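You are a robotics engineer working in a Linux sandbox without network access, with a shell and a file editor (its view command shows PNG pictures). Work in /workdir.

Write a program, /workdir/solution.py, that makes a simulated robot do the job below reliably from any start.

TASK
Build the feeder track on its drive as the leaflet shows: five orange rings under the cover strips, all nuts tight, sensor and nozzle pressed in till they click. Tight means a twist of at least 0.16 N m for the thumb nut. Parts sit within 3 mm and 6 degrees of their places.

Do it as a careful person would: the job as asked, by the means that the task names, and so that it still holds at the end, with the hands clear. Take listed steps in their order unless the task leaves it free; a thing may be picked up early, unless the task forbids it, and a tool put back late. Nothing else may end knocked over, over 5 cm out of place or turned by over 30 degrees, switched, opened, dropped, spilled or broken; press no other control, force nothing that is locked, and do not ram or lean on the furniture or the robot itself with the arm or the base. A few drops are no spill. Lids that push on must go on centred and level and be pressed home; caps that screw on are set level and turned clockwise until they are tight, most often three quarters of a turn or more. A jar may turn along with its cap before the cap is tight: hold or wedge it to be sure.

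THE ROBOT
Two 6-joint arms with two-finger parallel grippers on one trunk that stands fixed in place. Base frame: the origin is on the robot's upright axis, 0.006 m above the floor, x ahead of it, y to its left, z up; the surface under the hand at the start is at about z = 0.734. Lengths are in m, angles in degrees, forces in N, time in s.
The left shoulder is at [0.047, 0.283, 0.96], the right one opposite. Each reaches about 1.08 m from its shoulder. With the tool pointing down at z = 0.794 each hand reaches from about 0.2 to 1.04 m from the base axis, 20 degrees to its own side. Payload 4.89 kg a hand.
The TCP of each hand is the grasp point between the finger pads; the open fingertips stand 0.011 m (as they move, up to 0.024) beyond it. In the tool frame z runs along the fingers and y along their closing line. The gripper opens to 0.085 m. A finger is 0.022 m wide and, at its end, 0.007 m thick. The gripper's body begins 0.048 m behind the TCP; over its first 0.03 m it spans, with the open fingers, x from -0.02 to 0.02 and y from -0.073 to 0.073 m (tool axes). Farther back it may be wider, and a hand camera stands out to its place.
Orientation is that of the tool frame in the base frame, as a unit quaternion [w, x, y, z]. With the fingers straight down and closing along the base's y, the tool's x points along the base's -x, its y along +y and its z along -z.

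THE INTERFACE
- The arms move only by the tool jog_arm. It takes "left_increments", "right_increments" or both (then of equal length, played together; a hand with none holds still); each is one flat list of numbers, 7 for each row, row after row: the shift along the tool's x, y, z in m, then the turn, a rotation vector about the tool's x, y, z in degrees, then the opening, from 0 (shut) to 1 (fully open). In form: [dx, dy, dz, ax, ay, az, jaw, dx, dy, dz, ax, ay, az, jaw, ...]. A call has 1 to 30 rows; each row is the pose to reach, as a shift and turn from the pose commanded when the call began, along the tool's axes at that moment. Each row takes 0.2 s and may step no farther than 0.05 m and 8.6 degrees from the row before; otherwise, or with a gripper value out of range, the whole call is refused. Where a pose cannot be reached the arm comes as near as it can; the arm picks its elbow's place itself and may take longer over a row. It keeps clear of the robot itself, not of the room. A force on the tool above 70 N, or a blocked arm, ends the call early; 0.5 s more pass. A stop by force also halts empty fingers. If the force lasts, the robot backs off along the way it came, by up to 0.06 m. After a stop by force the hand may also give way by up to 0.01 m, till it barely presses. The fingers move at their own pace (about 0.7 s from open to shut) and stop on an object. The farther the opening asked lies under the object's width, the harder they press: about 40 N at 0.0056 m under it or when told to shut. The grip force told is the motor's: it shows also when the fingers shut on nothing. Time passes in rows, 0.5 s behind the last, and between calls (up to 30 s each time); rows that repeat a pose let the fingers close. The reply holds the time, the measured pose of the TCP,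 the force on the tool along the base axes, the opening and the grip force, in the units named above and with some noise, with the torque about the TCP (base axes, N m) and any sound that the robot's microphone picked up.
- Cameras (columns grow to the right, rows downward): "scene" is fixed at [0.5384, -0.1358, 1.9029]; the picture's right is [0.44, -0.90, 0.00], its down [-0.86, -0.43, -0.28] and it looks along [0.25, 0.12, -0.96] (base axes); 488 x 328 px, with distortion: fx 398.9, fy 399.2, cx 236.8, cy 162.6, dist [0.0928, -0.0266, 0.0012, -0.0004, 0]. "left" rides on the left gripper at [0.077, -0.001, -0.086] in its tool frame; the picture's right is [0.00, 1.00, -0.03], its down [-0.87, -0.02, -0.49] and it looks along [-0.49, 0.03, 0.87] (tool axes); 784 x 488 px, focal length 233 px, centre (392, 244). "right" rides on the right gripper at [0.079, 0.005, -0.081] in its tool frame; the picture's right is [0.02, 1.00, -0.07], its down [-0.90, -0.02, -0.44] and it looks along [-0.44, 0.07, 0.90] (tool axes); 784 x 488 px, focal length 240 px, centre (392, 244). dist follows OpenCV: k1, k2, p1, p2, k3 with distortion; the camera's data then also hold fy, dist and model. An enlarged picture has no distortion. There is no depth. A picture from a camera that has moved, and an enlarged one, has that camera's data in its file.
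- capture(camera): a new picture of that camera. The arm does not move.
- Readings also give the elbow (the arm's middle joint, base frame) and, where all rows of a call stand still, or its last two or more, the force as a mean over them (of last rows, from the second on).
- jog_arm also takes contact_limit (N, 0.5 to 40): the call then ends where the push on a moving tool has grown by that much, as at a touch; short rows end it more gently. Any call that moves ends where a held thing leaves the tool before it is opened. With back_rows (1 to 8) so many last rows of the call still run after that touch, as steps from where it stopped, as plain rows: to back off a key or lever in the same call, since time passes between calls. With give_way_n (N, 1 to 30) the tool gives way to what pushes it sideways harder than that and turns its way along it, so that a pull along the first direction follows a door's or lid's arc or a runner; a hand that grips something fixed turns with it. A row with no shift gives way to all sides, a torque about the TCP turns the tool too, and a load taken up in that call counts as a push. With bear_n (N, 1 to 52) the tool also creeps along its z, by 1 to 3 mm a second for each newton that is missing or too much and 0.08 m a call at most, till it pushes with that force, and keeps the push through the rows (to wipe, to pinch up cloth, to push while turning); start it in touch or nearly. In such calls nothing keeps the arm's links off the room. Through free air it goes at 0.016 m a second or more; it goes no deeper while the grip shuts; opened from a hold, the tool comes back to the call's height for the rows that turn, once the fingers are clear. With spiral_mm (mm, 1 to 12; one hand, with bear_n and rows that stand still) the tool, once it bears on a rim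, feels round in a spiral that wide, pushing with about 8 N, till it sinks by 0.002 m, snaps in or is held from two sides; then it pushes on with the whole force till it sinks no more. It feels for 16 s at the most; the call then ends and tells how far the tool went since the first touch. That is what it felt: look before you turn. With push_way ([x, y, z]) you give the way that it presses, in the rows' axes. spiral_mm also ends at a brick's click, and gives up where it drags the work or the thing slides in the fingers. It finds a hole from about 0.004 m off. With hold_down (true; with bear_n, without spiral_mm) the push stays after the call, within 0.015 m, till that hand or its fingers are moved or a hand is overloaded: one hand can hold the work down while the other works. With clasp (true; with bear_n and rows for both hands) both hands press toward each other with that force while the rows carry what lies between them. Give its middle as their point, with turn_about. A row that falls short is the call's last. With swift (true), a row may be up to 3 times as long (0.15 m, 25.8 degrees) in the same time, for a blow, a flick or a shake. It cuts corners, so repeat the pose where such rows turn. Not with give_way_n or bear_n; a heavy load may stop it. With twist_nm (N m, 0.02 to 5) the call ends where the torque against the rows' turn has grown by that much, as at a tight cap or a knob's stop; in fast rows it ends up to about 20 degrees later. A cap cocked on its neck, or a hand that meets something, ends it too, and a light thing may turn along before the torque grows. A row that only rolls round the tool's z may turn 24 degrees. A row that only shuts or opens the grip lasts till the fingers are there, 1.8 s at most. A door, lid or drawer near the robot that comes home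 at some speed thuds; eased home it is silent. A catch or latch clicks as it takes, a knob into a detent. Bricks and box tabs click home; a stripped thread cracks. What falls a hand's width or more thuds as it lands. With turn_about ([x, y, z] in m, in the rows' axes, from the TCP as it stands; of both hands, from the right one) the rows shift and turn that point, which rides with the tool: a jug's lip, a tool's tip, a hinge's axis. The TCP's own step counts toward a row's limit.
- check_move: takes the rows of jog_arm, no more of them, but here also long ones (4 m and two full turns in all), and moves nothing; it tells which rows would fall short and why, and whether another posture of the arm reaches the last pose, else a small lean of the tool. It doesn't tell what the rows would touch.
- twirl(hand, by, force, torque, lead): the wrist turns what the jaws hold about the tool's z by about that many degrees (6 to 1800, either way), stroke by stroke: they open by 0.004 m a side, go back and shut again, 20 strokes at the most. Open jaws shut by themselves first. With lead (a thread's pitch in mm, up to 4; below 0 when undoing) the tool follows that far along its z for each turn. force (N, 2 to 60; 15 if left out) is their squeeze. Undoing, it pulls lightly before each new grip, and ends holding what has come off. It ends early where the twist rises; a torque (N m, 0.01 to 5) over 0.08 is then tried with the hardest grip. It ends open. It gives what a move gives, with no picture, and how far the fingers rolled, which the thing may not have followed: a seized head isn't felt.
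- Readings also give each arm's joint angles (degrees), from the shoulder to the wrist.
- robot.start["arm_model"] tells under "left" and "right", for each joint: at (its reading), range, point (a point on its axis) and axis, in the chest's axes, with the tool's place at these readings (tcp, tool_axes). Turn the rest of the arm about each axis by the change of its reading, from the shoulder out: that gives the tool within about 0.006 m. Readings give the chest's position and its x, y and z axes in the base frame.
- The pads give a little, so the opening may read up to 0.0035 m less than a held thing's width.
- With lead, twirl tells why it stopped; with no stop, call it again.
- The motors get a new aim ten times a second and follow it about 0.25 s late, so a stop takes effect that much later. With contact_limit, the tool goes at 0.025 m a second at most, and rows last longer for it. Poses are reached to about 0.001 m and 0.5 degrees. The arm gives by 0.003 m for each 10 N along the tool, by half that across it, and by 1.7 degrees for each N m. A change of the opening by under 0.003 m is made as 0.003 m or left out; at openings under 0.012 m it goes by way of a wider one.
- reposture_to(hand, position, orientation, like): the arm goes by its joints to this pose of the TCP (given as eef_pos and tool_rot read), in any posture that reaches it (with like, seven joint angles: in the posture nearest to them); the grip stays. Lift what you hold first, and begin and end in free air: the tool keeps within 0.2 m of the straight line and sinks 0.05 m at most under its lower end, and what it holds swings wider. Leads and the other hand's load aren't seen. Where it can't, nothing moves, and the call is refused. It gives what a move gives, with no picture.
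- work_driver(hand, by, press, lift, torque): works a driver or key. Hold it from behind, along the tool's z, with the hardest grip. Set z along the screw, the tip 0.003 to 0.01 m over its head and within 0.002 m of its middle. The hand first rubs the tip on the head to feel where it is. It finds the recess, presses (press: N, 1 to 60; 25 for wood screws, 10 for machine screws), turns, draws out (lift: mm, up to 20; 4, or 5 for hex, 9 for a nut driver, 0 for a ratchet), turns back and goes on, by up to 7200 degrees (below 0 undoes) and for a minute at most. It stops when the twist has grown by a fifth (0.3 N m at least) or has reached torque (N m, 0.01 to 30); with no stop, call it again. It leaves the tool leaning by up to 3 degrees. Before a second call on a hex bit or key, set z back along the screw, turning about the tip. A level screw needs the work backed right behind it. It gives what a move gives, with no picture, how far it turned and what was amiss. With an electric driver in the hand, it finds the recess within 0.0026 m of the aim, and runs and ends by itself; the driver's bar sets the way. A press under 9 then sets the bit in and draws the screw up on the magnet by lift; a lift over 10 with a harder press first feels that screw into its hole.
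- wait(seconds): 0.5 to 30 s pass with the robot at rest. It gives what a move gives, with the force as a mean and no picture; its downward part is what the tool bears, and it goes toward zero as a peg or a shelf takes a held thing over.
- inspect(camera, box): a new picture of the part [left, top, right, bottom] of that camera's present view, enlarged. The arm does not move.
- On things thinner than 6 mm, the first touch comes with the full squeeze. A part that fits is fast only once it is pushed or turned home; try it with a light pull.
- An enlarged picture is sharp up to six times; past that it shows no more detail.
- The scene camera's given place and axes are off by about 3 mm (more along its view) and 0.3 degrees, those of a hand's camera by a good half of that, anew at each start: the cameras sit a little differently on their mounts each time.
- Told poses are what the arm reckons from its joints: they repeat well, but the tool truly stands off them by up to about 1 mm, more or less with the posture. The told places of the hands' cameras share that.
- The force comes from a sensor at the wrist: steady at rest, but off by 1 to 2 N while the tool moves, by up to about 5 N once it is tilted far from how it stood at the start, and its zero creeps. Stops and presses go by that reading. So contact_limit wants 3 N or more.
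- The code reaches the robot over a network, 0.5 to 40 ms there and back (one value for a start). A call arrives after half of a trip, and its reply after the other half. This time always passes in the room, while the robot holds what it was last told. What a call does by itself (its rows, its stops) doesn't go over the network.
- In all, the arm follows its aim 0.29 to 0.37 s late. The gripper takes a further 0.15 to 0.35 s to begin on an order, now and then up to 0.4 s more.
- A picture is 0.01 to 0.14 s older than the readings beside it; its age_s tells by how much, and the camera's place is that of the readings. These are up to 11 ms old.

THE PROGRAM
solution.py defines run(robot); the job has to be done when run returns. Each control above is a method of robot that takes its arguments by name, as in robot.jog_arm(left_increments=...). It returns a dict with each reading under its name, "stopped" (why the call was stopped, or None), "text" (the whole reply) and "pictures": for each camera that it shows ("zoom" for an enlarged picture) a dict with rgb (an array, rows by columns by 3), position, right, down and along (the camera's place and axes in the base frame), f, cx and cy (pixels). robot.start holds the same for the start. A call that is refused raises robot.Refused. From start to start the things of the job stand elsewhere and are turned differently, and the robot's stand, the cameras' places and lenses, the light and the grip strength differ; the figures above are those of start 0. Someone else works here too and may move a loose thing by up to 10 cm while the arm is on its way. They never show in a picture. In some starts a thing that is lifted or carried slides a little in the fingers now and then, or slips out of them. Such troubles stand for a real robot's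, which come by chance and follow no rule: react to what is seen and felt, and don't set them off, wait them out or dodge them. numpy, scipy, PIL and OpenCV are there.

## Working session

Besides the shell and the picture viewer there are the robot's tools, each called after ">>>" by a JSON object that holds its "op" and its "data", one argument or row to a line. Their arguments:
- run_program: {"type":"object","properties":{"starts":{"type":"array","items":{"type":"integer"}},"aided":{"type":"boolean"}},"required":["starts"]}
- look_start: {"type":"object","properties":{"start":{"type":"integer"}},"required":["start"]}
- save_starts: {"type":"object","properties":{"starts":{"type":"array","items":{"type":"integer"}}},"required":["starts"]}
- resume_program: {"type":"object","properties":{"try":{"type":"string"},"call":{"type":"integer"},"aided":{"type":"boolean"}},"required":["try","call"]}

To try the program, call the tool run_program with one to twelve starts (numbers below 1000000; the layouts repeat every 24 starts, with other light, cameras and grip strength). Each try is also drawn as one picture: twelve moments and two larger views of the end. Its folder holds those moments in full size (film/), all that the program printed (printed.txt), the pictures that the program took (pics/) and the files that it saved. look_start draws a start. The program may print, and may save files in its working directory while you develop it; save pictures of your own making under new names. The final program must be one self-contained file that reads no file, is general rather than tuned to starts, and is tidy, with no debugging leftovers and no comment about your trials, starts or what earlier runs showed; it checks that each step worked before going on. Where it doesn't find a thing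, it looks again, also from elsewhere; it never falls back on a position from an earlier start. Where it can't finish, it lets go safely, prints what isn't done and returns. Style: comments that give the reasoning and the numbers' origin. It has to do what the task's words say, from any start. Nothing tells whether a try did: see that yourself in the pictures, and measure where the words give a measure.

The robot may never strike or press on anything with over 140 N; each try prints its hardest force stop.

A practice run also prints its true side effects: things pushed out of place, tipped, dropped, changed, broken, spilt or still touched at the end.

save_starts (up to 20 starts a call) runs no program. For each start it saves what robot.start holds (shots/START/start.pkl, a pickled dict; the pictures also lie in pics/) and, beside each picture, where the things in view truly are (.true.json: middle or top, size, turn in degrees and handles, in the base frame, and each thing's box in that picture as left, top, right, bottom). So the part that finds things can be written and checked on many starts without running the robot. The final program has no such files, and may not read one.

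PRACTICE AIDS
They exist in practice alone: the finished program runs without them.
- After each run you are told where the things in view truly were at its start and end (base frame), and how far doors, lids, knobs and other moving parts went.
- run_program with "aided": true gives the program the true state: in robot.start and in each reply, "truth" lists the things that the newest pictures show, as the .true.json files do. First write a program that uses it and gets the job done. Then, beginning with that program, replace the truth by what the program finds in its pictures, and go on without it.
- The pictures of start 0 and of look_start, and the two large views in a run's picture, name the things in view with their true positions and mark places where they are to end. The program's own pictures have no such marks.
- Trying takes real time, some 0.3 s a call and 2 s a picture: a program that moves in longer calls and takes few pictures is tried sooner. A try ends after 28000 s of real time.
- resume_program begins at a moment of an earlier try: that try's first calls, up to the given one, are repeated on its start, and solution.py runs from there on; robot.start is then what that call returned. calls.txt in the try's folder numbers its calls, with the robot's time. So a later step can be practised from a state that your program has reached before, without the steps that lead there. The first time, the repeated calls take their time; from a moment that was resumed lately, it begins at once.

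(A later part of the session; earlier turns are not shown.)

```bash
cd /workdir && cat src/50_survey.py src/60_scene.py
```

```text
# ----------------------------------------------------------------------------------------------
# Finding things. Pictures laid onto a level chart give likely places; there each way a thing can
# lie is tried against the pictures' edges, and the best is fitted.
# ----------------------------------------------------------------------------------------------

SCALES = (0.93, 0.965, 1.0, 1.035, 1.07)


def colour_steps(tones):
    """Colour steps as complex numbers: their clarity (0..1) and twice their direction."""
    doubled = np.square((cv2.Sobel(tones, -1, 1, 0) + 1j * cv2.Sobel(tones, -1, 0, 1)) / 8).sum(-1)
    size = np.sqrt(np.abs(doubled))
    crest = np.maximum(size - 0.7 * cv2.GaussianBlur(size, (0, 0), 1.5) - 1, 0)     # no soft shadows
    return crest / (crest + CLEAR_EDGE / 2) * doubled / (np.abs(doubled) + 1e-6)


def steps_toward(steps, degrees):
    turned = steps * np.exp(-2j * np.radians(degrees))
    return np.float32(np.maximum(turned.real - 0.7 * np.abs(turned.imag), 0))


def strongest(places, count):
    """The best of (score, x, y, heading, ...) without their near twins."""
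    kept = []
    for place in sorted(places, reverse=True):
        if len(kept) < count and all(np.hypot(place[1] - x, place[2] - y) > 0.012
                                     or abs(wrap(2 * (place[3] - a))) > 24 for _, x, y, a, *_ in kept):
            kept.append(place)
    return kept


class Chart:
    """A level grid over the work area, onto which pictures are laid."""

    def __init__(self, views, low=(0.35, -0.95), high=(1.30, 0.95), cell=2 * MM):
        self.views, self.low, self.cell, self.kept = views, np.array(low), cell, {}
        self.cells = np.stack(np.meshgrid(*map(np.arange, low, high, [cell] * 2)), -1)

    def points(self, z):
        return np.dstack([self.cells, np.full(self.cells.shape[:2], z)])

    def mean(self, z, image_of, treat=lambda laid: laid):
        """The views' mean at height z; what lies straight under a camera counts most."""
        points = self.points(z)
        total, weights = np.zeros(points.shape[:2], np.complex64), np.full(points.shape[:2], 0.02)
        for view in self.views:
            rows, columns = np.nonzero(view.shows(view.project(points[::8, ::8])))
            if len(rows):
                part = tuple(slice(max(8 * at.min() - 8, 0), 8 * at.max() + 8) for at in (rows, columns))
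                pixels, height = view.project(points[part]), view.eye[2] - z
                blurred = cv2.GaussianBlur(image_of(view), (0, 0), 0.4 * self.cell * view.f / height)
                weight = (height ** 2 / np.square(points[part] - view.eye).sum(-1)) ** 4
                weight *= cv2.erode(np.uint8(view.shows(pixels)), None)
                total[part] += weight * treat(view.read(blurred, pixels))
                weights[part] += weight
        return total / weights

    def edges(self, z):
        """Colour steps that truly lie at height z add up; others fade."""
        level = round(z / (2 * MM))
        if level not in self.kept:
            self.kept[level] = np.complex64(self.mean(z, lambda view: view.tone, colour_steps))
        return self.kept[level]

    def shade(self, z, colour):
        return np.float32(self.mean(z, lambda view: view.maps[colour]).real)

    def patches(self, shade, radius, hole):
        """Places (score, x, y, heading) of round patches that stand out from their ground."""
        n = int(1.6 * radius / self.cell)
        r = np.hypot(*np.mgrid[-n:n + 1, -n:n + 1]) * self.cell
        patch = (r <= radius) & (r >= hole)
        ground = (r <= 1.6 * radius) & ~patch
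        score = cv2.filter2D(shade, -1, patch / patch.sum() - ground / ground.sum())
        peaks = (score > 0.1) & (score == cv2.dilate(score, np.ones((7, 7), np.uint8)))
        return [(s, x, y, 0) for s, (x, y) in zip(score[peaks], self.cells[peaks])]

    def scan(self, edges, shade, headings, rate):
        """Places (score, x, y, heading) where rate(edges along, edges across, shade) is highest."""
        places = []
        left, top, columns, rows = cv2.boundingRect(View.grown(np.uint8(shade > 0.4), 20))
        edges, shade = (image[top:top + rows, left:left + columns] for image in (edges, shade))
        low = self.low + self.cell * np.array([left, top])
        for degrees in headings if rows else ():
            R = turn(Z, -degrees)[:2, :2]
            corners = np.array([[0, 0], [columns, 0], [0, rows], [columns, rows]]) @ R.T
            images = steps_toward(edges, degrees + 90), steps_toward(edges, degrees), shade
            score = rate(*(cv2.warpAffine(image, np.c_[R, -corners.min(0)], np.int32(np.ptp(corners, axis=0)))
                           for image in images))
            for _ in range(3):
                _, best, _, at = cv2.minMaxLoc(score)
                cv2.circle(score, at, 6, 0, -1)
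                places.append((best, *(low + self.cell * (at + corners.min(0)) @ R), degrees))
        return places

    def rectangles(self, edges, shade, length, width, headings=range(0, 180, 2)):
        a, b = round(length / self.cell / 2), round(width / self.cell / 2)

        def rate(along, across, inside):
            sides = cv2.dilate(cv2.blur(along, (2 * a + 1, 1)), np.ones((2, 1), np.uint8)) + 0.02
            ends = cv2.dilate(cv2.blur(across, (1, 2 * b - 1)), np.ones((1, 3), np.uint8)) + 0.1
            return (np.roll(sides, b, 0) * np.roll(sides, -b, 0) * np.roll(ends, a, 1)
                    * np.roll(ends, -a, 1) * cv2.blur(inside, (2 * a - 1, 2 * b - 1)) ** 2)

        return self.scan(edges, shade, headings, rate)

    def border(self, edges, shade, length, headings):
        """The pose of the best straight edge that has the shade on its left (+y) and not on its right."""
        n = round(length / self.cell)

        def rate(along, _, inside):
            band = cv2.blur(inside, (n, 15))
            return cv2.blur(along, (n, 1)) * np.roll(band, -8, 0) * (1.2 - np.roll(band, 8, 0))

        _, x, y, degrees = max(self.scan(edges, shade, headings, rate))
        return shift(x, y, 0) @ turn(Z, degrees)


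def best_views(views, point, count):
    """The views that show a point most steeply."""
    showing = [view for view in views if view.shows(view.project(point), 15)]
    return sorted(showing, key=lambda view: angle(view.eye - point, Z))[:count]


def resized(thing, views, reaches, sigmas, size_sigma):
    """The thing with its pose and its size fitted."""
    T = fit(thing.shape, thing.T, views, reaches, sigmas, size_sigma=size_sigma)
    grown = np.linalg.norm(T[:3, 0])
    return Thing(thing.kind, round(thing.scale * grown, 4), pose(T[:3, :3] / grown, T[:3, 3]))


def find_drive(views):
    """The drive and its edge score: by its base plate's outline first, then by all its edges."""
    # The views agree best at the height of the low things' edges, some 10 mm over the table.
    coarse, chart = Chart(views, cell=4 * MM), Chart(views)
    z = max(np.arange(0.69, 0.81, 0.005), key=lambda z: np.square(abs(coarse.edges(z))).sum())
    table = z - 0.010
    edges, grey = chart.edges(z - 0.003), chart.shade(z, "grey")
    tried = []
    for scale in SCALES:
        outlines = chart.rectangles(edges, grey, *kit_shape("drive", scale).size[:2], range(-134, -45, 2))
        for _, x, y, degrees in strongest(outlines, 3):
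            drive = Thing("drive", scale, shift(x, y, table + DRIVE_HEIGHT * scale * MM) @ turn(Z, degrees))
            near = best_views(views, drive.middle, 6)
            drive = resized(drive, near, (5, 4, 3, 2, 1.5, 1), (5, 5, 8, 0.01, 0.01, 3), 3)
            tried.append((edge_score(drive.shape, drive.T, near, 1), drive))
    return max(tried, key=lambda pair: pair[0])


def likeness(thing, views, tolerance, others=()):
    """How well a thing matches the pictures (0..1), by its edges and its colour."""
    shades = np.concatenate([view.maps[KINDS[thing.kind].colour][view.silhouette(thing) > view.hidden]
                             for view in views])
    share = shades.sum() / (len(shades) + 1) / KINDS[thing.kind].share
    return edge_score(thing.shape, thing.T, views, tolerance, others) * min(share, 1)


def resting(kind, scale, rotation, place):
    """A thing turned so, with its centroid over the place and its lowest point at that height."""
    shape = kit_shape(kind, scale)
    foot = [*apply(rotation, shape.centroid)[:2], apply(rotation, shape.corners)[:, 2].min()]
    return Thing(kind, scale, shift(np.subtract(place, foot)) @ rotation)


def ways_to_lie(kind, scale, place, headings):
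    for axis, degrees in KINDS[kind].lies:
        alike = KINDS[kind].period if degrees % 180 == 0 else 360
        for yaw in sorted({h % alike if alike else 0 for h in headings}):
            yield resting(kind, scale, turn(Z, yaw) @ turn(axis, degrees), place)


def grid(x, y, z):
    """Offsets of up to so many mm along each axis, 1.5 mm apart (3 mm in height)."""
    steps = [step * np.arange(-(span // step), span // step + 1) for span, step in zip((x, y, z), (1.5, 1.5, 3))]
    return np.array(list(itertools.product(*steps))) * MM


def recognise(guesses, views, offsets, others=(), tolerance=1.0):
    """Shifts each guess to where it suits the pictures, fits the best few; gives (likeness, thing)."""
    guesses = list(guesses)
    ranked = []
    for guess in guesses:
        found, count = np.zeros(len(offsets)), 5
        for view in views:
            points, _, normals = (a[::3] for a in edges_in(view, guess.shape, guess.T, others))
            found += view.rough_steps(points + offsets[:, None], normals, guesses[0].middle).sum(1)
            count += len(points)
        ranked.append((found.max() / count + 0.01 * guess.T[2, 2], guess.at(shift(offsets[found.argmax()]) @ guess.T)))
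    fitted, reaches = [], (3, 2, 1.5, 1, tolerance, tolerance)
    for _, guess in sorted(ranked, key=lambda pair: -pair[0])[:4]:
        if "rack" in guess.kind:
            guess = resized(guess, views, (5, 4) + reaches, (5, 5, 0.3, 0.01, 0.01, 3), 3)
        else:
            guess = guess.at(fit(guess.shape, guess.T, views, reaches, (5, 5, 3, 2, 2, 15), blockers=others))
        fitted.append((likeness(guess, views, tolerance, others), guess))
    # From above some things look the same either way up; in doubt they count as upright.
    return max(fitted, key=lambda pair: pair[0] + 0.015 * pair[1].T[2, 2])


def overlap(a, b):
    """Whether two things would fill the same room."""
    def inside(a, b):
        core = a.shape.centroid + 0.6 * (a.shape.skin - a.shape.centroid)
        points = apply(inverse(b.T) @ a.T, core)
        return np.mean(np.min([solid.depth(points) for solid in b.shape.solids], 0) < 3 * MM)
    return max(inside(a, b), inside(b, a)) > 0.25


def likely_places(kind, scale, chart, floors, allowed):
    """Places (score, x, y, heading, floor, scale) where a thing of this kind may lie."""
    places, colour = [], KINDS[kind].colour
    for floor in floors:
        if kit_shape(kind, scale).is_long:
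            z = floor + kit_shape(kind, scale).solids[0].z1
            edges, shade = chart.edges(z), chart.shade(z, colour) * allowed
            for size in SCALES if "rack" in kind else [scale]:      # the racks are no part of the kit
                found = chart.rectangles(edges, shade, *kit_shape(kind, size).size[:2])
                places += [(*place, floor, size) for place in found]
        else:
            radius, hole, z = np.array(scale * MM) * {"ring": (16, 11, 5), "nut": (11, 0, 13), "air": (14, 0, 22),
                                                      "stop": (14, 0, 22)}.get(kind, (9, 0, 8))
            found = chart.patches(chart.shade(floor + z, colour) * allowed, radius, hole)
            places += [(*place, floor, scale) for place in found]
    return strongest(places, 8 + 3 * KINDS[kind].count)


def find_things(kind, count, scale, chart, floors, allowed, known):
    """The best matches of a kind, so many at most, that keep clear of the known things."""
    matches, chosen = [], []
    is_long = kit_shape(kind, scale).is_long
    for _, x, y, degrees, floor, size in likely_places(kind, scale, chart, floors, allowed):
        place = np.array([x, y, floor])
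        near = best_views(chart.views, place, 3)
        if not near:
            continue
        guesses = ways_to_lie(kind, size, place, [degrees, degrees + 180] if is_long else range(0, 360, 15))
        hiding = [t for t in known if "drive" in t.kind and np.linalg.norm(t.middle - place) < 0.16]
        matches.append(recognise(guesses, near, grid(3, 3, 6) if is_long else grid(12, 12, 6), hiding))
        chosen = []
        for score, thing in sorted(matches, key=lambda pair: -pair[0]):
            others = [t for t in known if "rack" not in t.kind] + [t for _, t in chosen]
            if score > 0.7 * KINDS[kind].likeness and not any(overlap(thing, t) for t in others):
                chosen.append((score, thing))
        if len(chosen) >= count and chosen[count - 1][0] > 0.92 * KINDS[kind].likeness:
            break
    log("found", kind, [round(score, 2) for score, _ in chosen])  #DEV
    return [thing for _, thing in chosen[:count]]


# ----------------------------------------------------------------------------------------------
# The scene: what lies where, and moving and looking among it
# ----------------------------------------------------------------------------------------------

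class Scene:
    def __init__(self, robot):
        self.robot = robot
        self.hands = [Hand(robot, "left"), Hand(robot, "right")]
        self.busy = set(self.hands)     # the hands that are not parked
        self.table = 0.75               # a safe guess, for the first moves only
        self.drive = self.leaflet = self.table_edge = None
        self.loose = []                 # parts, racks and holder, in the base frame
        self.built = []                 # parts on the drive, in the drive's frame

    @property
    def scale(self):
        return self.drive.scale

    def assembly(self):
        body = Thing("drive body", self.scale, self.drive.T)
        return [self.drive, body] + [part.at(self.drive.T @ part.T) for part in self.built]

    def things(self):
        return (self.assembly() if self.drive else []) + self.loose

    def relief(self, margin, without=None):
        things = [thing for thing in self.things() + [self.leaflet] if thing and thing is not without]
        return Relief(self.table, things, margin)

    # ------------------------------------------------------------------------------ moving

    def travel(self, hand, goal, stride=0.04):
        """Moves through free air, no higher than need be: a part that slips then falls less far."""
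        for other in self.busy - {hand}:
            self.park(other)
        self.busy = {hand}
        self.fly(hand, goal, stride)

    def fly(self, hand, goal, stride=0.04):
        def hump(needs):
            needs = ndimage.maximum_filter1d(np.maximum(needs, 0), 3)
            return np.minimum(np.maximum.accumulate(needs), np.maximum.accumulate(needs[::-1])[::-1])

        relief, path = self.relief(0.015, without=self.leaflet), hand.sweep(hand.aim, goal)
        for _ in range(2):
            if self.leaflet:
                backs = hump([0.012 - self.leaflet_gap(hand.skin(T)) for T in path])
                path = [shift(-back * self.leaflet.T[:3, 1]) @ T for back, T in zip(backs, path)]
            lifts = hump([0.018 - relief.headroom(hand.skin(T)) for T in path])
            path = [hand.within_reach(raised(T, lift)) for lift, T in zip(lifts, path)]
        # Straight up and straight down at the ends, as far as the arm's reach allows.
        up, down = ([hand.within_reach(raised(end, share * (top[2, 3] - end[2, 3]))) for share in (0.3, 0.7)]
                    for end, top in ((hand.aim, path[0]), (goal, path[-1])))
        if not hand.move(*up, *path, *down[::-1], goal, stride=stride):
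            raise Trouble(f"the {hand.side} arm stopped on its way: {hand.reply['stopped']}")

    def leaflet_gap(self, points):
        x, y, z = apply(inverse(self.leaflet.T), points).T
        return np.where((abs(x) < 0.25) & (z < 0.32), z / np.tan(np.radians(62)) - y, 1).min()

    def park(self, hand):
        """Before its own shoulder a hand is out of the other's way and clear of the table."""
        self.fly(hand, shift(0.45, 0.5 if hand.side == "left" else -0.5, self.table + 0.3) @ POINTING_DOWN)
        self.busy.discard(hand)

    def hand_near(self, point):
        return self.hands[int(point[1] < 0)]

    # ------------------------------------------------------------------------------ looking

    def viewpoint(self, hand, point, distance, sight):
        """A tool pose from which the camera sees the point along about that line of sight."""
        outward = Posture(hand.side, shift(point) @ POINTING_DOWN).outward
        yaw, options = yaw_of(hand.aim), []
        for lean, turned in itertools.product(range(-10, 41, 10), range(-180, 180, 15)):
            R = attitude(leaning(outward, lean), yaw + turned)
            for slant, farther in itertools.product(range(-20, 46, 5), (1, 1.25, 1.6)):
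                ray = unit(unit(sight) + np.tan(np.radians(slant)) * outward)
                x, y, z = ray @ R[:3, :3]
                ahead, aside = np.degrees(np.arctan2([-x, y], z))
                if -2 < ahead < 32 and abs(aside) < 35:     # where no finger is in the picture
                    cost = (abs(slant) + 30 * farther + 0.08 * abs(turned) + 0.2 * abs(lean)
                            + 0.2 * abs(ahead - 12) + 0.05 * abs(aside))
                    eye = point - farther * distance * ray
                    options.append((cost, pose(R[:3, :3], eye - R[:3, :3] @ hand.mount[:3, 3])))
        poses = np.array([T for _, T in sorted(options, key=lambda option: option[0])])
        relief = self.relief(0.015)
        walls = Relief(self.table, self.assembly() if self.drive else [], 0.004)
        for T in poses[Posture(hand.side, poses).feasible(0.002)]:
            ray = np.linspace(point, apply(T, hand.mount[:3, 3]), 30)
            in_sight = walls.headroom(ray) > 0 or walls.headroom(ray[:1]) <= 0
            if in_sight and relief.headroom(hand.skin(T)) > 0.018:
                return T
        raise Trouble(f"the {hand.side} camera cannot get a view of {np.round(point, 2)}")

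    def look(self, hand, point, distance, sight=-Z):
        self.travel(hand, self.viewpoint(hand, np.asarray(point), distance, sight))

    def overview(self, points):
        """Wide pictures from 0.35 m over the points, one arm's first."""
        views = []
        for point in sorted(points, key=lambda point: self.hand_near(point) not in self.busy):
            hand = self.hand_near(point)
            self.look(hand, point, 0.35)
            if hand.grey is None:
                hand.mount = true_mount(hand.finger_pictures(), hand.told_mount)
            views.append(hand.view(point, 0.21))
            if hand.grey is None:
                hand.grey = np.median(views[-1].rgb[::4, ::4], axis=(0, 1))
        return views

    def find_the_drive(self):
        views = []
        for x, ys in ((0.83, (0.26, 0.08)), (0.7, (0.15, 0.45)), (0.95, (0.45, 0.15))):
            views += self.overview([(x, side * y, self.table) for y in ys for side in (1, -1)])
            score, drive = find_drive(views)
            log("drive", round(score, 2), drive.scale, drive.T[:3, 3])  #DEV
            if score > 0.62:
                self.drive, self.table = drive, drive.corners[:, 2].min()
                return views
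        raise Trouble("the drive is nowhere to be seen")

    def table_points(self, rows, columns):
        """Points on the table in the drive's axes, in a snaking order."""
        return [apply(self.drive.T, [x, y, self.table - self.drive.T[2, 3]])
                for n, y in enumerate(rows) for x in columns[::-1 if n % 2 else 1]]

    def survey(self):
        for hand in self.hands:
            self.park(hand)
        views = self.find_the_drive()
        views += self.overview(self.table_points((0.21, 0, -0.21), np.linspace(-0.44, 0.44, 5)))
        chart, yaw = Chart(views), heading(self.drive.T[:3, 0])
        edges = chart.edges(self.table)
        along, across, _ = np.moveaxis(apply(inverse(self.drive.T), chart.points(self.table)), -1, 0)

        bare = (abs(along) < 0.45) & (abs(across) < 0.2) & (cv2.blur(abs(edges), (31, 31)) < 0.05)
        for hand in self.hands:
            pixels = [(view, view.project(chart.points(self.table)[bare][::7])) for view in views if view.hand is hand]
            hand.grey = np.median(np.vstack([view.rgb[tuple(np.int32(at[view.shows(at)]).T[::-1])]
                                             for view, at in pixels]), axis=0)

        turns = yaw + np.arange(-25, 25, 0.5)
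        foot = chart.border(edges, chart.shade(self.table, "pale") * (across > 0.1) * (abs(along) < 0.6), 0.452, turns)
        self.leaflet = Thing("leaflet", 1, raised(foot, self.table))
        in_front = (across < -0.12) & (abs(along) < 0.6)
        self.table_edge = chart.border(edges * in_front, np.full(edges.shape, 0.5, np.float32), 0.8, turns)
        for kind in KINDS:
            self.loose += self.search(kind, KINDS[kind].count, chart)
        dev_survey(self, chart)  #DEV

    def search(self, kind, count, chart):
        """Things of a kind on the table and its racks, apart from those already known."""
        points = chart.points(self.table)
        x, y, _ = np.moveaxis(apply(inverse(self.leaflet.T), points), -1, 0)
        allowed = ((y < 0) | (abs(x) > 0.24)) & (apply(inverse(self.table_edge), points)[..., 1] > -0.06)
        allowed &= abs(apply(inverse(self.drive.T), points)[..., 0]) < 0.64
        # Parts lie on the table, on a rack's board (6 mm) or on its battens (14 mm).
        floors = self.table + np.array([0] if kind in ("big rack", "ring rack", "holder") else [0.002, 0.012])
        return find_things(kind, count, self.scale, chart, floors, allowed, self.things())
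```

```bash
cd /workdir && cat src/70_grips.py src/80_builder.py dev/devhooks.py dev/t_run.py dev/lib.py dev/plans.py
```

```text
# ----------------------------------------------------------------------------------------------
# Choosing a grip that works both where a part lies and where it has to go
# ----------------------------------------------------------------------------------------------

# A pinch, in the part's frame and in mm: the closing line, the way the fingers point, the width,
# the spots that may come between the pads, how far the tips may pass them (best first), and the
# steepest slant of the fingers with which the part can still be built in.
Pinch = collections.namedtuple("Pinch", "across toward width spots depths slant")
BLOCK_PINCHES = [Pinch(X, -Z, 19.8, [(0, 0, 22)], (9, 6, 3), 55), Pinch(Y, -Z, 31.7, [(0, 0, 24)], (5, 3), 55)]
PINCHES = {
    "bed": [Pinch(Y, -Z, 59, [(x, 0, 4) for x in (0, -9, 9, -18, 18)], (9, 6, 3), 35)],
    "rail": [Pinch(Y, -Z, 12.8, [(x, 0, 5.5) for x in (0, -12, 12, -24, 24)], (4.2, 3, 1.5), 25)]
    + [Pinch(Z, side * Y, 9, [(x, 0, 0) for x in (0, -24, 24)], (5, 2), -1) for side in (-1, 1)],
    "strip": [Pinch(Y, -Z, 2.8, [(0, 7, 11)], (6.5, 4), 30),
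              Pinch(Z, -Y, 3, [(-28, 6, 1.5), (28, 6, 1.5)], (4, 2.5), -1),
              Pinch(Z, Y, 3, [(0, -3, 1.5)], (5, 3), -1)],
    "stop": BLOCK_PINCHES,
    "air": BLOCK_PINCHES,
    "ring": [Pinch(X, -Z, 31.9, [(0, 0, 3.5)], (1.5, 0.5), 12)],
    "nut": [Pinch(X, -Z, 21.6, [(0, 0, 12)], (6, 4, 2), 9)],
    "nozzle": [Pinch(X, -Z, 13.8, [(0, 0, z) for z in (30, 33)], (7, 5, 3), 55)],
    "sensor": [Pinch(X, -Z, 13.8, [(0, 0, z) for z in (29, 32, 35)], (7, 5, 3), 55)],
}
SLANTS = [0, 3, 6, 9, 12, 16, *range(20, 181, 5)]
FINGER_GAP = 3.5 * MM       # between each open pad and the part

Hold = collections.namedtuple("Hold", "cost width tool builds")      # tool: its pose in the part's frame
Plan = collections.namedtuple("Plan", "hand width take give")        # take, give: the tool's two poses


def open_for(width):
    return max(width + 2 * FINGER_GAP, 0.0125)     # narrower openings go by way of a wider one


@functools.lru_cache(None)
def holds(kind, scale):
    found, k = [], scale * MM
    # Long parts beyond the upright hand's reach can only be taken with the hand leant across them.
    leans = (0, -4, 4, -8, 8, -12, 12, -16, 16) if kit_shape(kind, scale).is_long else (0,)
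    for number, pinch in enumerate(PINCHES[kind]):
        slants = sorted({side * slant for slant in SLANTS for side in (-1, 1) if slant <= 40 or len(leans) == 1})
        for side, slant, lean in itertools.product((-1, 1), slants, leans):
            y = side * pinch.across
            R = turn(y, slant) @ pose(np.c_[np.cross(y, pinch.toward), y, pinch.toward]) @ turn(X, lean)
            asides = (0, -4, 4, -7, 7) if slant % 90 and len(leans) == 1 else (0,)
            for spot, depth, aside in itertools.product(pinch.spots, pinch.depths, asides):
                cost = (2 * number + 0.2 * np.linalg.norm(np.subtract(spot, pinch.spots[0]))
                        + 3 * pinch.depths.index(depth) + 0.6 * abs(aside) + 3 * abs(lean))
                tool = shift(k * np.array(spot)) @ R @ shift(aside * MM, 0, k * depth - fingertip(k * pinch.width))
                found.append(Hold(cost, k * pinch.width, tool, abs(slant) <= pinch.slant))
    return found


def twins(kind, T):
    """The poses in which a part looks just as it does in this one."""
    return [T @ turn(Z, degrees) for degrees in range(0, 360, KINDS[kind].period or 15)]


class Room:
    """Tells whether the hand fits in somewhere."""

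    def __init__(self, scene, without=None):
        self.fine, self.coarse = scene.relief(1 * MM, without), scene.relief(7 * MM, without)

    def fits(self, hand, T, width):
        skins = [hand_skin(round(opening / MM)) for opening in (width, open_for(width))]
        return (all(self.fine.headroom(apply(T, fingers)) > 0.6 * MM for fingers, _ in skins)
                and self.coarse.headroom(apply(T, skins[1][1])) > 5 * MM
                and self.coarse.headroom(arm_skin(hand.side, T)) > 10 * MM)

    def costs(self, hand, tools, widths):
        """For tool poses (holds by poses): how awkward each is, infinite where it plainly fails."""
        posture = Posture(hand.side, tools)
        tilt = np.degrees(np.arccos(np.clip(-tools[..., 2, 2], -1, 1)))
        costs = (0.2 * tilt + (tilt / 12) ** 2 + np.maximum(abs(posture.roll) - 120, 0) / 25
                 + 100 * np.maximum(posture.stretch - 0.78, 0))
        costs[~posture.feasible() | (tilt > 62)] = np.inf
        rows, columns = np.nonzero(np.isfinite(costs))
        tips = np.array([(x, y, 1) for x in (-0.011, 0.011) for y in (-1, 1)]) * np.c_[
            np.ones(len(rows)), widths[rows] / 2 + FINGER_GAP + 0.007, fingertip(widths[rows])][:, None]
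        tips = tips @ np.swapaxes(tools[rows, columns, :3, :3], 1, 2) + tools[rows, columns, None, :3, 3]
        for relief, penalty in ((self.coarse, 2), (self.fine, np.inf)):
            hits = (tips[..., 2] < relief.under(tips)).any(1)
            costs[rows[hits], columns[hits]] += penalty
        return costs


def bites(part, hold):
    """Whether the hand would meet the part anywhere but with its pads."""
    points = apply(hold.tool, np.vstack(hand_skin(round(hold.width / MM) + (6 if part.shape.is_long else 1))))
    return any(solid.depth(points).min() < 0 for solid in part.shape.solids)


def plan_grip(part, goals, hands, room, to_build, closing=None):
    """The handiest way to bring a part into one of the goal poses with one grip, or None.

    closing: the line along which the fingers have to stand at the goal, if that matters."""
    choices = [hold for hold in holds(part.kind, part.scale) if hold.builds or not to_build]
    in_part = np.array([hold.tool for hold in choices])[:, None]
    widths = np.array([hold.width for hold in choices])
    start = part.T
    if not KINDS[part.kind].period and abs(start[2, 2]) < 0.95:     # round and lying: make its x level
        start = start @ turn(Z, heading(start[2, :2]) + 90)
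    tools = [np.array(twins(part.kind, start)) @ in_part, np.array(goals) @ in_part]
    plans = []
    for hand in hands:
        ends = [room.costs(hand, poses, widths) for poses in tools]
        if closing is not None:
            ends[1][abs(tools[1][..., :3, 1] @ closing) < 0.99] = np.inf
        own = np.array([hold.cost for hold in choices])
        totals = own + ends[0].min(1) + 1.3 * ends[1].min(1)
        while np.isfinite(totals.min()):
            n = totals.argmin()
            picks = [costs[n].argmin() for costs in ends]
            blocked = [end for end in (0, 1) if not room.fits(hand, tools[end][n, picks[end]], widths[n])]
            for end in blocked:
                ends[end][n, picks[end]] = np.inf
            if not blocked and not bites(part, choices[n]):
                plans.append((totals[n], Plan(hand, widths[n], tools[0][n, picks[0]], tools[1][n, picks[1]])))
                break
            totals[n] = own[n] + ends[0][n].min() + 1.3 * ends[1][n].min() if blocked else np.inf
    return min(plans, key=lambda pair: pair[0])[1] if plans else None


# ----------------------------------------------------------------------------------------------
# Building
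# ----------------------------------------------------------------------------------------------

CLOSE_REACHES = (2, 1.5, 1, 0.7, 0.5, 0.4)


class Builder(Scene):
    def neighbours(self, thing):
        """The other things that are near enough to hide some of this one."""
        return [other for other in self.things() if other is not thing and "rack" not in other.kind
                and np.linalg.norm(other.middle - thing.middle) < (other.shape.size[0] + thing.shape.size[0]) / 2 + 0.06]

    def measure_drive(self):
        hand, views = self.hand_near(self.drive.middle), []
        for x, y in ((-0.5, 0.7), (-0.5, -0.2), (0.5, -0.2), (0.5, 0.7)):
            self.look(hand, self.drive.T[:3, 3], 0.2, self.drive.T[:3, :3] @ [x, y, -1])
            views.append(hand.view(self.drive.corners, 0.005))
        self.drive = resized(self.drive, views, (3,) + CLOSE_REACHES, (3, 3, 4, 0.01, 0.01, 1), 2)
        self.table = self.drive.corners[:, 2].min()
        self.loose = [thing if "rack" in thing.kind else Thing(thing.kind, self.scale, thing.T) for thing in self.loose]
        dev_pic("drive", views[:2], [(self.drive.shape, self.drive.T)])  #DEV
        log("drive", self.scale, mmd(self.drive.T), self.table)  #DEV

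    def examine(self, part, hand):
        outward = Posture(hand.side, shift(part.middle) @ POINTING_DOWN).outward
        aside = unit(np.cross(Z, part.T[:3, 0] if part.shape.is_long else outward))
        views = []
        for side in (-1, 1):
            self.look(hand, part.middle, 0.2 if part.shape.is_long else 0.16, 0.5 * side * aside + 0.25 * outward - Z)
            views.append(hand.view(part.corners, 0.012))
        foot = [*apply(part.T, part.shape.centroid)[:2], part.corners[:, 2].min()]
        headings = heading(part.T[:3, 0]) + np.arange(0, 360, 180 if part.shape.is_long else 15)
        guesses = [part, *ways_to_lie(part.kind, self.scale, foot, np.round(headings))]
        score, found = recognise(guesses, views, grid(5, 5, 9), self.neighbours(part), 0.5)
        log("examine", part.kind, score, mmd(inverse(part.T) @ found.T), dev_err(found))  #DEV
        dev_pic("exam", views, [(found.shape, found.T)])  #DEV
        part.T = found.T
        return views

    def take(self, part, plan, views):
        hand, in_part = plan.hand, inverse(part.T) @ plan.take
        self.travel(hand, hand.within_reach(raised(plan.take, 0.03)))
        views = [view for view in views if view.hand is hand] + [hand.view(part.corners, 0.012)]
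        others = self.neighbours(part)
        before = part.T  #DEV
        part.T = fit(part.shape, part.T, views, CLOSE_REACHES, (2, 2, 1, 1, 1, 3), blockers=others)
        log("hover", likeness(part, views[-1:], 0.5, others), mmd(inverse(before) @ part.T), dev_err(part), "tilt", angle(part.T[:3, 2], Z))  #DEV
        take = part.T @ in_part
        hand.grip(open_for(plan.width))
        hand.move(raised(take, 0.02))
        hand.lower(0.02)
        hand.home_in(take, 0.3 * MM)
        hand.grip(0)
        hand.load = part.at(inverse(take) @ part.T)
        log("gripped", hand.opening, plan.width, hand.force, mmd(inverse(take) @ hand.pose))  #DEV
        self.loose.remove(part)
        hand.move(hand.within_reach(raised(hand.aim, 0.02)), stride=0.01)

    def measure_load(self, hand, views):
        load = hand.load
        in_tool = [view.from_tool() for view in views]
        T = fit(load.shape, load.T, in_tool, CLOSE_REACHES, (0.7, 0.3, 0.5, 1, 2, 1))
        hand.load = load.at(T)
        log("load", likeness(hand.load, in_tool, 0.5), np.round((hand.load.middle - load.middle) * 1000, 2), rotation_vector(T @ inverse(load.T)), dev_err(load.at(hand.pose @ T)))  #DEV

    def build(self, step):
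        local = shift(np.array(step.place) * self.scale * MM) @ turn(Z, step.yaw)
        lift = (step.entry - step.place[2]) * self.scale * MM
        goals = twins(step.kind, raised(self.drive.T @ local, lift - 1 * MM if step.kind == "ring" else 0))
        closing = self.drive.T[:3, 1] if step.kind == "ring" else None
        part = min((t for t in self.loose if t.kind == step.kind), key=lambda t: np.linalg.norm(t.middle - goals[0][:3, 3]))
        plan = plan_grip(part, goals, self.hands, Room(self, part), True, closing)
        views = self.examine(part, plan.hand if plan else self.hand_near(part.middle))
        plan = plan_grip(part, goals, self.hands, Room(self, part), True, closing)
        if not plan:
            raise Trouble("no plan")
        hand = plan.hand
        log("plan", hand.side, angle(plan.take[:3, 2], -Z), angle(plan.give[:3, 2], -Z), yaw_of(plan.give))  #DEV
        local = inverse(self.drive.T) @ plan.give @ inverse(plan.take) @ part.T
        self.take(part, plan, views)
        if step.kind == "ring":
            lift = 1 * MM
        hover = raised(plan.give, lift + 3 * MM)
        guide = next(t for t in self.assembly() if t.kind == step.guide)
        others = [t for t in self.assembly() if t.kind != step.guide and t.kind != "drive body"]
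        wide = 0.07 if step.kind == "bed" else 0.035
        views = []
        aside = unit(np.cross(Z, np.cross(hover[:3, 1], Z)))
        mark = apply(self.drive.T @ local, part.shape.corners * ([0.6, 1, 1] if part.shape.is_long else 1))
        for side in (-1, 1):
            self.travel(hand, hand.within_reach(shift(side * wide * aside) @ raised(hover, 0.016)))
            views.append(hand.view(np.vstack([mark, mark + lift * Z]), 0.008))
            views[-1].hidden |= View.grown(views[-1].silhouette(hand.load.at(hand.pose @ hand.load.T)), 8)
        T = fit(guide.shape, guide.T, views, CLOSE_REACHES, (1, 1, 0.6, 0.01, 0.01, 0.3), blockers=others)
        log("guide", edge_score(guide.shape, T, views, 0.5, others), mmd(inverse(guide.T) @ T))  #DEV
        dev_pic("guide", views, [(guide.shape, T)])  #DEV
        goal = T @ inverse(guide.T) @ self.drive.T @ local
        self.travel(hand, hover)
        view = hand.view(hand.load.at(hand.pose @ hand.load.T).corners, 0.008)
        self.measure_load(hand, [view])
        dev_pic("load", [view], [(part.shape, view.tool @ hand.load.T), (guide.shape, T)])  #DEV
        give = goal @ inverse(hand.load.T)
        hand.home_in(raised(give, lift + 1.5 * MM))
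        done = hand.lower(lift + (1.5 if step.kind == "ring" else 3) * MM)
        log("lowered", done, np.round(self.drive.T[:3, :3].T @ (hand.pose - give)[:3, 3] * 1000, 2), hand.force, hand.moment)  #DEV
        view = hand.view(hand.load.at(hand.pose @ hand.load.T).corners, 0.008)  #DEV
        dev_pic("down", [view], [])  #DEV
        if step.kind in ("nut", "nozzle", "sensor") or hand.pose[2, 3] - give[2, 3] > 0.002:
            raise Trouble("blocked")
        hand.grip(open_for(plan.width))
        hand.load = None
        self.built.append(Thing(step.kind, self.scale, shift(np.array(step.place) * self.scale * MM) @ turn(Z, step.yaw)))
        hand.move(hand.within_reach(raised(hand.aim, 0.04)))
        hand.grip(FULL_OPENING)

import os, pickle, time
np.set_printoptions(precision=4, suppress=True, linewidth=200)
_T0 = time.time()
DEV = {"calls": 0, "truth": None, "n": 0}
def _f(x):
    if isinstance(x, (float, np.floating)): return round(float(x), 4)
    if isinstance(x, (list, tuple)): return [_f(y) for y in x]
    return x
def mmd(T): return f"{np.round(T[:3, 3] * 1000, 2)}{np.round(rotation_vector(T), 2)}"
def log(*a):
    a = [_f(x) for x in a]
    with open("log.txt", "a") as f:
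        print(f"[{DEV['calls']} {time.time() - _T0:.0f}s]", *a, file=f)
class Spy:
    def __init__(s, r): s.r = r; s.start = r.start; s.Refused = r.Refused
    def __getattr__(s, name):
        def call(**kw):
            DEV["calls"] += 1
            out = getattr(s.r, name)(**kw)
            if out.get("truth") and out.get("pictures"): DEV["truth"] = out["truth"]
            if name != "inspect":
                with open("replies.txt", "a") as f:
                    print(DEV["calls"], name, {k: v for k, v in kw.items() if "increments" not in k}, "|", out["text"].replace("\n", "; "), file=f)
            return out
        return call
def dev_survey(scene, ch):
    pickle.dump([(dict(rgb=v.rgb, f=v.f, cx=v.centre[0] + .5, cy=v.centre[1] + .5), v.camera, v.tool, v.hand.side, v.hand.grey) for v in ch.views], open("views.pkl", "wb"))
    im = np.stack([ch.mean(scene.table + 0.01, lambda v: np.ascontiguousarray(v.rgb[..., c])).real for c in range(3)], -1).astype(np.uint8)
    for t in scene.things() + [scene.leaflet]:
        for so in t.shape.solids[:3]:
            cv2.polylines(im, [cv2.convexHull(np.int32((apply(t.T, so.corners)[:, :2] - ch.low) / ch.cell + .5))], True, (255, 0, 255), 1)
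    cv2.polylines(im, [np.int32((apply(scene.table_edge, [[-.7, 0, 0], [.7, 0, 0]])[:, :2] - ch.low) / ch.cell)], False, (0, 255, 0), 1)
    cv2.imwrite("map.png", np.ascontiguousarray(im.transpose(1, 0, 2)[::-1, ::-1, ::-1][40:-40, 60:-60]))
def dev_pic(name, views, items):
    """items: (shape, T) or functions of the view giving that"""
    ims = []
    for v in views:
        im = v.rgb.copy()
        for n, it in enumerate(items):
            sh, T = it(v) if callable(it) else it
            for u in edges_in(v, sh, T)[1]:
                cv2.circle(im, (int(u[0] * 16), int(u[1] * 16)), 20, [(255, 0, 255), (0, 255, 0), (0, 255, 255)][n % 3], -1, cv2.LINE_AA, 4)
        ims.append(im)
    cv2.imwrite(f"d{DEV['calls']:04d}_{name}.jpg", np.hstack(ims)[..., ::-1])
_KN = {'track bed': 'bed', 'guide rail': 'rail', 'cover strip': 'strip', 'stop block': 'stop', 'air block': 'air', 'trial ring': 'ring', 'queue sensor': 'sensor', 'blast nozzle': 'nozzle', 'thumb nut': 'nut'}
def dev_err(thing):
    tr = DEV["truth"]
    if not tr: return ""
    tr = tr["things"] if isinstance(tr, dict) else tr
    d = [(thing.middle - np.array(t["centre"]), t) for t in tr if _KN.get(t["name"]) == thing.kind]
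    if not d: return "(no truth)"
    e, t = min(d, key=lambda a: np.linalg.norm(a[0]))
    return f"err {np.round(e * 1000, 1)} tilt {t.get('tilt')}" if np.linalg.norm(e) < 0.03 else "(far)"

def dev_save(job, n):
    """state before step n, for resume_program"""
    st = dict(n=n, table=job.table, edge=job.table_edge, drive=(job.drive.kind, job.drive.scale, job.drive.T), leaflet=job.leaflet.T,
              loose=[(t.kind, t.scale, t.T) for t in job.loose], built=[(t.kind, t.scale, t.T) for t in job.built],
              hands=[(h.told_mount, h.mount, h.grey, {k: h.lens[k] for k in ("f", "cx", "cy")}, h in job.busy) for h in job.hands])
    pickle.dump(st, open(f"state_{n:02d}.pkl", "wb"))
    log("=== step", n, STEPS[n].name if n < len(STEPS) else "end", "resume at call", DEV["calls"])
def dev_restore(robot, blob):
    import base64
    st = pickle.loads(base64.b64decode(blob)); job = Builder.__new__(Builder); job.robot = robot; job.hands = []; job.busy = set()
    for side, (told, mount, grey, lens, busy) in zip(("left", "right"), st["hands"]):
        h = Hand.__new__(Hand); h.robot, h.side = robot, side; h.note(robot.start); h.aim, h.jaw = h.pose, min(h.opening, FULL_OPENING)
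        h.told_mount, h.mount, h.grey, h.load, h.lens = told, mount, grey, None, dict(lens, rgb=np.zeros((488, 784, 3))); job.hands.append(h)
        if busy: job.busy.add(h)
    job.table, job.table_edge, job.drive, job.leaflet = st["table"], st["edge"], Thing(*st["drive"]), Thing("leaflet", 1, st["leaflet"])
    job.loose, job.built = [Thing(*a) for a in st["loose"]], [Thing(*a) for a in st["built"]]
    return job, st["n"]

def run(robot):
    job = Builder(Spy(robot)); job.survey(); job.measure_drive()
    for n, step in enumerate(STEPS):
        dev_save(job, n)
        job.build(step)
import os; os.environ["OMP_NUM_THREADS"]=os.environ["OPENBLAS_NUM_THREADS"]="1"
import glob,pickle,json,sys,os,time
for f in sorted(glob.glob('/workdir/src/*.py')): exec(compile(open(f).read(),f,'exec'))
np.set_printoptions(precision=4,suppress=True,linewidth=200)
from PIL import Image
def campose(p):
    R=np.array([p['right'],p['down'],p['along']]).T; u,_,v=np.linalg.svd(R); return pose(u@v,p['position'])
def toolpose(d,side):
    q=d[side+'_tool_rot']; return pose(Rotation.from_quat([*q[1:],q[0]]).as_matrix(),d[side+'_eef_pos'])
def grid(ims,cols,f='/tmp/a.png'):
    h=max(i.shape[0] for i in ims); w=max(i.shape[1] for i in ims)
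    M=np.zeros((h*((len(ims)+cols-1)//cols),w*cols,3),np.uint8)
    for k,i in enumerate(ims): M[h*(k//cols):h*(k//cols)+i.shape[0],w*(k%cols):w*(k%cols)+i.shape[1]]=i
    Image.fromarray(M).save(f)
def dots(im,px,col=(255,0,255),r=1):
    for u in px: cv2.circle(im,(int(round(u[0]*16)),int(round(u[1]*16))),int(r*16),col,-1,cv2.LINE_AA,4)
    return im
def truth_of(s):
    seen={}
    for c in ['scene','left','right']:
        for t in json.load(open(f'/workdir/shots/{s}/pics/000_{c}.true.json'))['things']:
            seen[(t['name'],tuple(t['centre']))]=t
    return [seen[k] for k in sorted(seen)]
def load_survey(s):
    st,out=pickle.load(open(f'/workdir/data/survey_{s}.pkl','rb')); V={}
    for side in ('left','right'):
        M=inverse(toolpose(st,side))@campose(st['pictures'][side])
        Mt=true_mount([o[2] for o in out if o[:2]==('finger',side)],M)
        for n,sd,p in out:
            if sd==side and n!='finger':
                tool=campose(p)@inverse(M); V.setdefault(n,[]).append(View(p,tool@Mt,tool,0.085,side))
        vs=[v for v in V['survey'] if v.side==side]
        grey=np.median(np.vstack([v.rgb[100:400:4,200:600:4].reshape(-1,3) for v in vs]),0)
        for v in vs: v.colours(grey)
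    return V
KN={'track bed':'bed','guide rail':'rail','cover strip':'strip','stop block':'stop','air block':'air','trial ring':'ring','queue sensor':'sensor','blast nozzle':'nozzle','thumb nut':'nut'}
def true_things(s):
    tr=truth_of(s); S=[t for t in tr if t['name']=='track bed'][0]['size'][0]/0.23; out=[]
    for t in tr:
        k=KN[t['name']]; sh=kit_shape(k,S)
        out.append((k,sh,shift(t['centre'])@turn(Z,t['yaw'])@turn(X,t['tilt'] if t['tilt']>20 else 0)@shift(-sh.middle),t))
    return S,out
def overlay(view,items,centre=None,half=0.14,out=(520,330)):
    """crop round centre, enlarged, with model edges"""
    if centre is None: lo=np.zeros(2); k=out[0]/784
    else:
        c=view.project(np.asarray(centre)); r=half/view.pixel_size(np.asarray(centre)); k=out[0]/(2*r); lo=c-np.array(out)/2/k
    im=cv2.warpAffine(view.rgb,np.array([[k,0,-lo[0]*k],[0,k,-lo[1]*k]]),out,flags=cv2.INTER_CUBIC)
    for n,(sh,T) in enumerate(items):
        dots(im,(edges_in(view,sh,T)[1]-lo)*k,[(255,0,255),(0,255,0),(0,255,255),(255,255,0)][n%4],0.7)
    return im
def pmap(job,args):
    from multiprocessing import Pool
    cv2.setNumThreads(1)
    with Pool(2) as p:
        for l in p.imap(job,args): yield l
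ALL=[s+k for s in range(12) for k in (0,24)]
exec(open('/workdir/dev/lib.py').read())
class FH:
    def __init__(s,side): s.side=side
def job(s):
    table,front,L=pickle.load(open(f'data/things_{s}.pkl','rb')); th=[Thing(*a) for a in L]
    sc=Scene.__new__(Scene); sc.table=table; sc.drive=th[0]; sc.leaflet=th[-1] if s!=27 else None; sc.loose=th[2:-1]; sc.built=[]; H=[FH('left'),FH('right')]
    txt=f'{s}:'; t0=time.time()
    for st in STEPS:
        c=[t for t in sc.loose if t.kind==st.kind]; G=shift(np.array(st.place)*sc.scale*MM)@turn(Z,st.yaw)
        if c:
            part=c[0]
            if part.kind=='ring' and part.T[2,2]<0: part.T=part.T@about(part.shape.middle,turn(X,180))
            p=plan_grip(part,twins(st.kind,sc.drive.T@G),H,Room(sc,part),True) if st.kind!='ring' else plan_grip(part,twins(st.kind,raised(sc.drive.T@G,0.0095)),H,Room(sc,part),True,sc.drive.T[:3,1])
            txt+=f' {st.kind[:3]}:'+(f'{p.hand.side[0]}{angle(p.take[:3,2],-Z):.0f}/{angle(p.give[:3,2],-Z):.0f}' if p else 'NONE')
            sc.loose.remove(part)
        sc.built.append(Thing(st.kind,sc.scale,G))
    return txt+f' {time.time()-t0:.0f}s'
for l in pmap(job,range(24,36)): print(l,flush=True)
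```

View /workdir/start0/pics/000_scene.png

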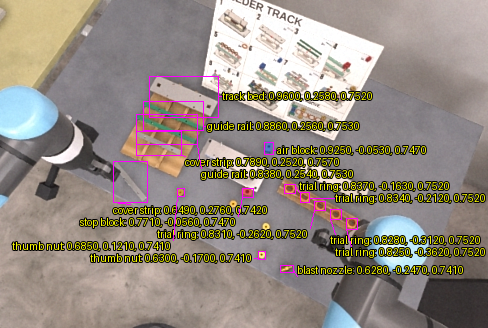

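```bash
cd /workdir && ls runs runs/010_start1 && cat runs/010_start1/log.txt | tail -60 && cat dev/mont.py
```

```text
runs:
002_start0
003_start0
005_start0
006_start0
007_start0
007_start1
007_start10
007_start11
007_start2
007_start3
007_start4
007_start5
007_start6
007_start7
007_start8
007_start9
008_start24
008_start25
008_start26
008_start27
008_start28
008_start29
008_start30
008_start31
008_start32
008_start33
008_start34
008_start35
009_start3
009_start8
010_start1

runs/010_start1:
calls.txt
d0060_drive.jpg
d0065_exam.jpg
d0082_guide.jpg
d0084_load.jpg
d0092_down.jpg
d0099_exam.jpg
d0116_guide.jpg
d0118_load.jpg
d0126_down.jpg
film
film.png
log.txt
map.png
pics
printed.txt
replies.txt
solution.py
state_00.pkl
state_01.pkl
views.pkl
[17 22s] drive 0.87 0.9682 [ 0.8071 -0.037   0.8102]
[50 63s] found big rack [0.59]
[50 66s] found ring rack [0.75]
[50 69s] found bed [0.97]
[50 71s] found holder [0.97]
[50 73s] found rail [0.95, 0.89]
[50 76s] found strip [0.88, 0.85]
[50 78s] found stop [0.92]
[50 80s] found air [0.9]
[50 81s] found ring [0.94, 0.94, 0.94, 0.94, 0.94]
[50 85s] found nut [0.94, 0.94, 0.94, 0.93]
[50 88s] found nozzle [0.72]
[50 90s] found sensor [0.78]
[60 111s] drive 0.9675 [806.76 -37.03 810.11][ -0.    -0.   -93.16] 0.7346
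[60 111s] === step 0 bed resume at call 60
[65 117s] examine bed 0.9545 [1.81 0.85 0.45][ 0.59  0.2  -0.06] err [0.3 0.7 1.1] tilt 0
[65 117s] plan left 0.1228 0.0019 86.8412
[67 120s] hover 0.8215 [-0.08 -0.03  0.15][-0.15  0.1  -0.01] err [0.3 0.6 1.2] tilt 0 tilt 0.1846
[70 122s]   home [-0.47  0.07 -0.56][-0.03  0.11 -0.2 ]
[71 122s]   home [ 0.41 -0.5   0.44][-0.03  0.11  0.37]
[72 123s]   home [-0.07  1.1  -0.66][-0.03  0.11 -0.2 ]
[73 123s]   home [ 0.1  -0.51  0.54][-0.03  0.11 -0.2 ]
[74 124s]   home [ 0.15 -0.32  0.24][ 0.06 -0.4   0.21]
[75 124s]   home [-0.44  0.16 -0.16][0.29 0.06 0.21]
[77 127s] gripped 0.0571 0.0571 [0.7 0.5 1.2] [-0.03  0.15  0.04][-0.21 -0.03 -0.2 ]
[82 135s] guide 0.6582 [ 0.14  0.17 -0.54][-0.    0.   -0.04]
[84 137s] load 0.8805 [-0.38  0.05  0.52] [0.2904 0.176  0.1844] err [-0.   0.2  1.1] tilt 0
[84 137s]   home [-0.42  0.07 -1.64][ 0.29  0.01 -0.01]
[85 138s]   home [-0.43 -0.14  0.06][ 0.29  0.01 -0.01]
[86 139s]   home [0.7  0.41 0.06][-0.2   0.19 -0.01]
[87 140s]   home [-0.34 -0.34 -0.44][-0.2   0.19 -0.01]
[88 141s]   home [-0.15 -0.55  0.56][ 0.2  -0.07 -0.01]
[89 141s]   home [0.01 0.54 0.26][ 0.2  -0.07 -0.01]
[91 145s] lowered False [-0.04  0.26  0.95] [-0.3  1.1 -1.7] [-0.25 -0.03 -0.01]
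[95 147s] === step 1 far rail resume at call 95
[99 151s] examine rail 0.9026 [ 0.51  0.79 -0.39][-1.05 -0.3  -0.03] err [-0.   0.3 -0.5] tilt 0
[99 151s] plan left 0.4049 0.0019 86.8412
[101 154s] hover 0.723 [-0.01 -0.06  0.02][-0.24 -0.01 -0.01] err [-0.   0.3 -0.5] tilt 0 tilt 0.6408
[104 156s]   home [-0.25  0.51 -0.55][0.22 0.07 0.11]
[105 156s]   home [ 0.13 -0.92  0.43][-0.15  0.36  0.11]
[106 157s]   home [-0.23  0.61 -0.45][ 0.   -0.39 -0.38]
[107 157s]   home [0.8  0.16 0.24][0.22 0.07 0.11]
[108 158s]   home [-0.73 -0.21  0.44][-0.15  0.36  0.11]
[109 158s]   home [ 0.51 -0.18 -0.76][ 0.   -0.4   0.11]
[111 160s] gripped 0.0124 0.0124 [-0.2  0.8  1.2] [-0.51  0.26  0.15][-0.1   0.11 -0.21]
[116 167s] guide 0.5569 [-0.34  0.12 -0.12][-0.    0.   -0.11]
[118 169s] load 0.7818 [0.24 0.08 0.06] [ 0.0317 -0.7014  0.0509] err [0.1 0.3 0. ] tilt 1
[118 169s]   home [ 1.16  0.07 -1.68][ 0.11 -0.95 -0.14]
[119 170s]   home [0.05 0.43 0.2 ][ 0.13  0.02 -0.14]
[120 171s]   home [-0.31 -0.65  0.3 ][-0.35  0.2   0.27]
[121 171s]   home [ 0.25  0.22 -0.4 ][-0.03  0.03 -0.14]
[122 172s]   home [ 0.25  0.22 -0.4 ][-0.03  0.03 -0.14]
[123 173s]   home [-0.   -0.47  0.9 ][-0.03  0.03  0.35]
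[125 175s] lowered False [-0.47  0.04 17.27] [ 2.5 -0.7  0.3] [-0.1  -0.01 -0.1 ]
import sys, numpy as np
from PIL import Image
# mont.py out cols scale files...
out,cols,sc=sys.argv[1],int(sys.argv[2]),float(sys.argv[3])
ims=[Image.open(f).convert('RGB') for f in sys.argv[4:]]
ims=[i.resize((int(i.width*sc),int(i.height*sc)),Image.LANCZOS) if sc!=1 else i for i in ims]
w=max(i.width for i in ims);h=max(i.height for i in ims)
rows=(len(ims)+cols-1)//cols
M=Image.new('RGB',(w*cols,h*rows))
from PIL import ImageDraw
import os
for k,i in enumerate(ims):
    M.paste(i,(w*(k%cols),h*(k//cols)))
    ImageDraw.Draw(M).text((w*(k%cols)+2,h*(k//cols)+2),os.path.basename(sys.argv[4+k])[:-4],fill=(255,255,0))
M.save(out)
```

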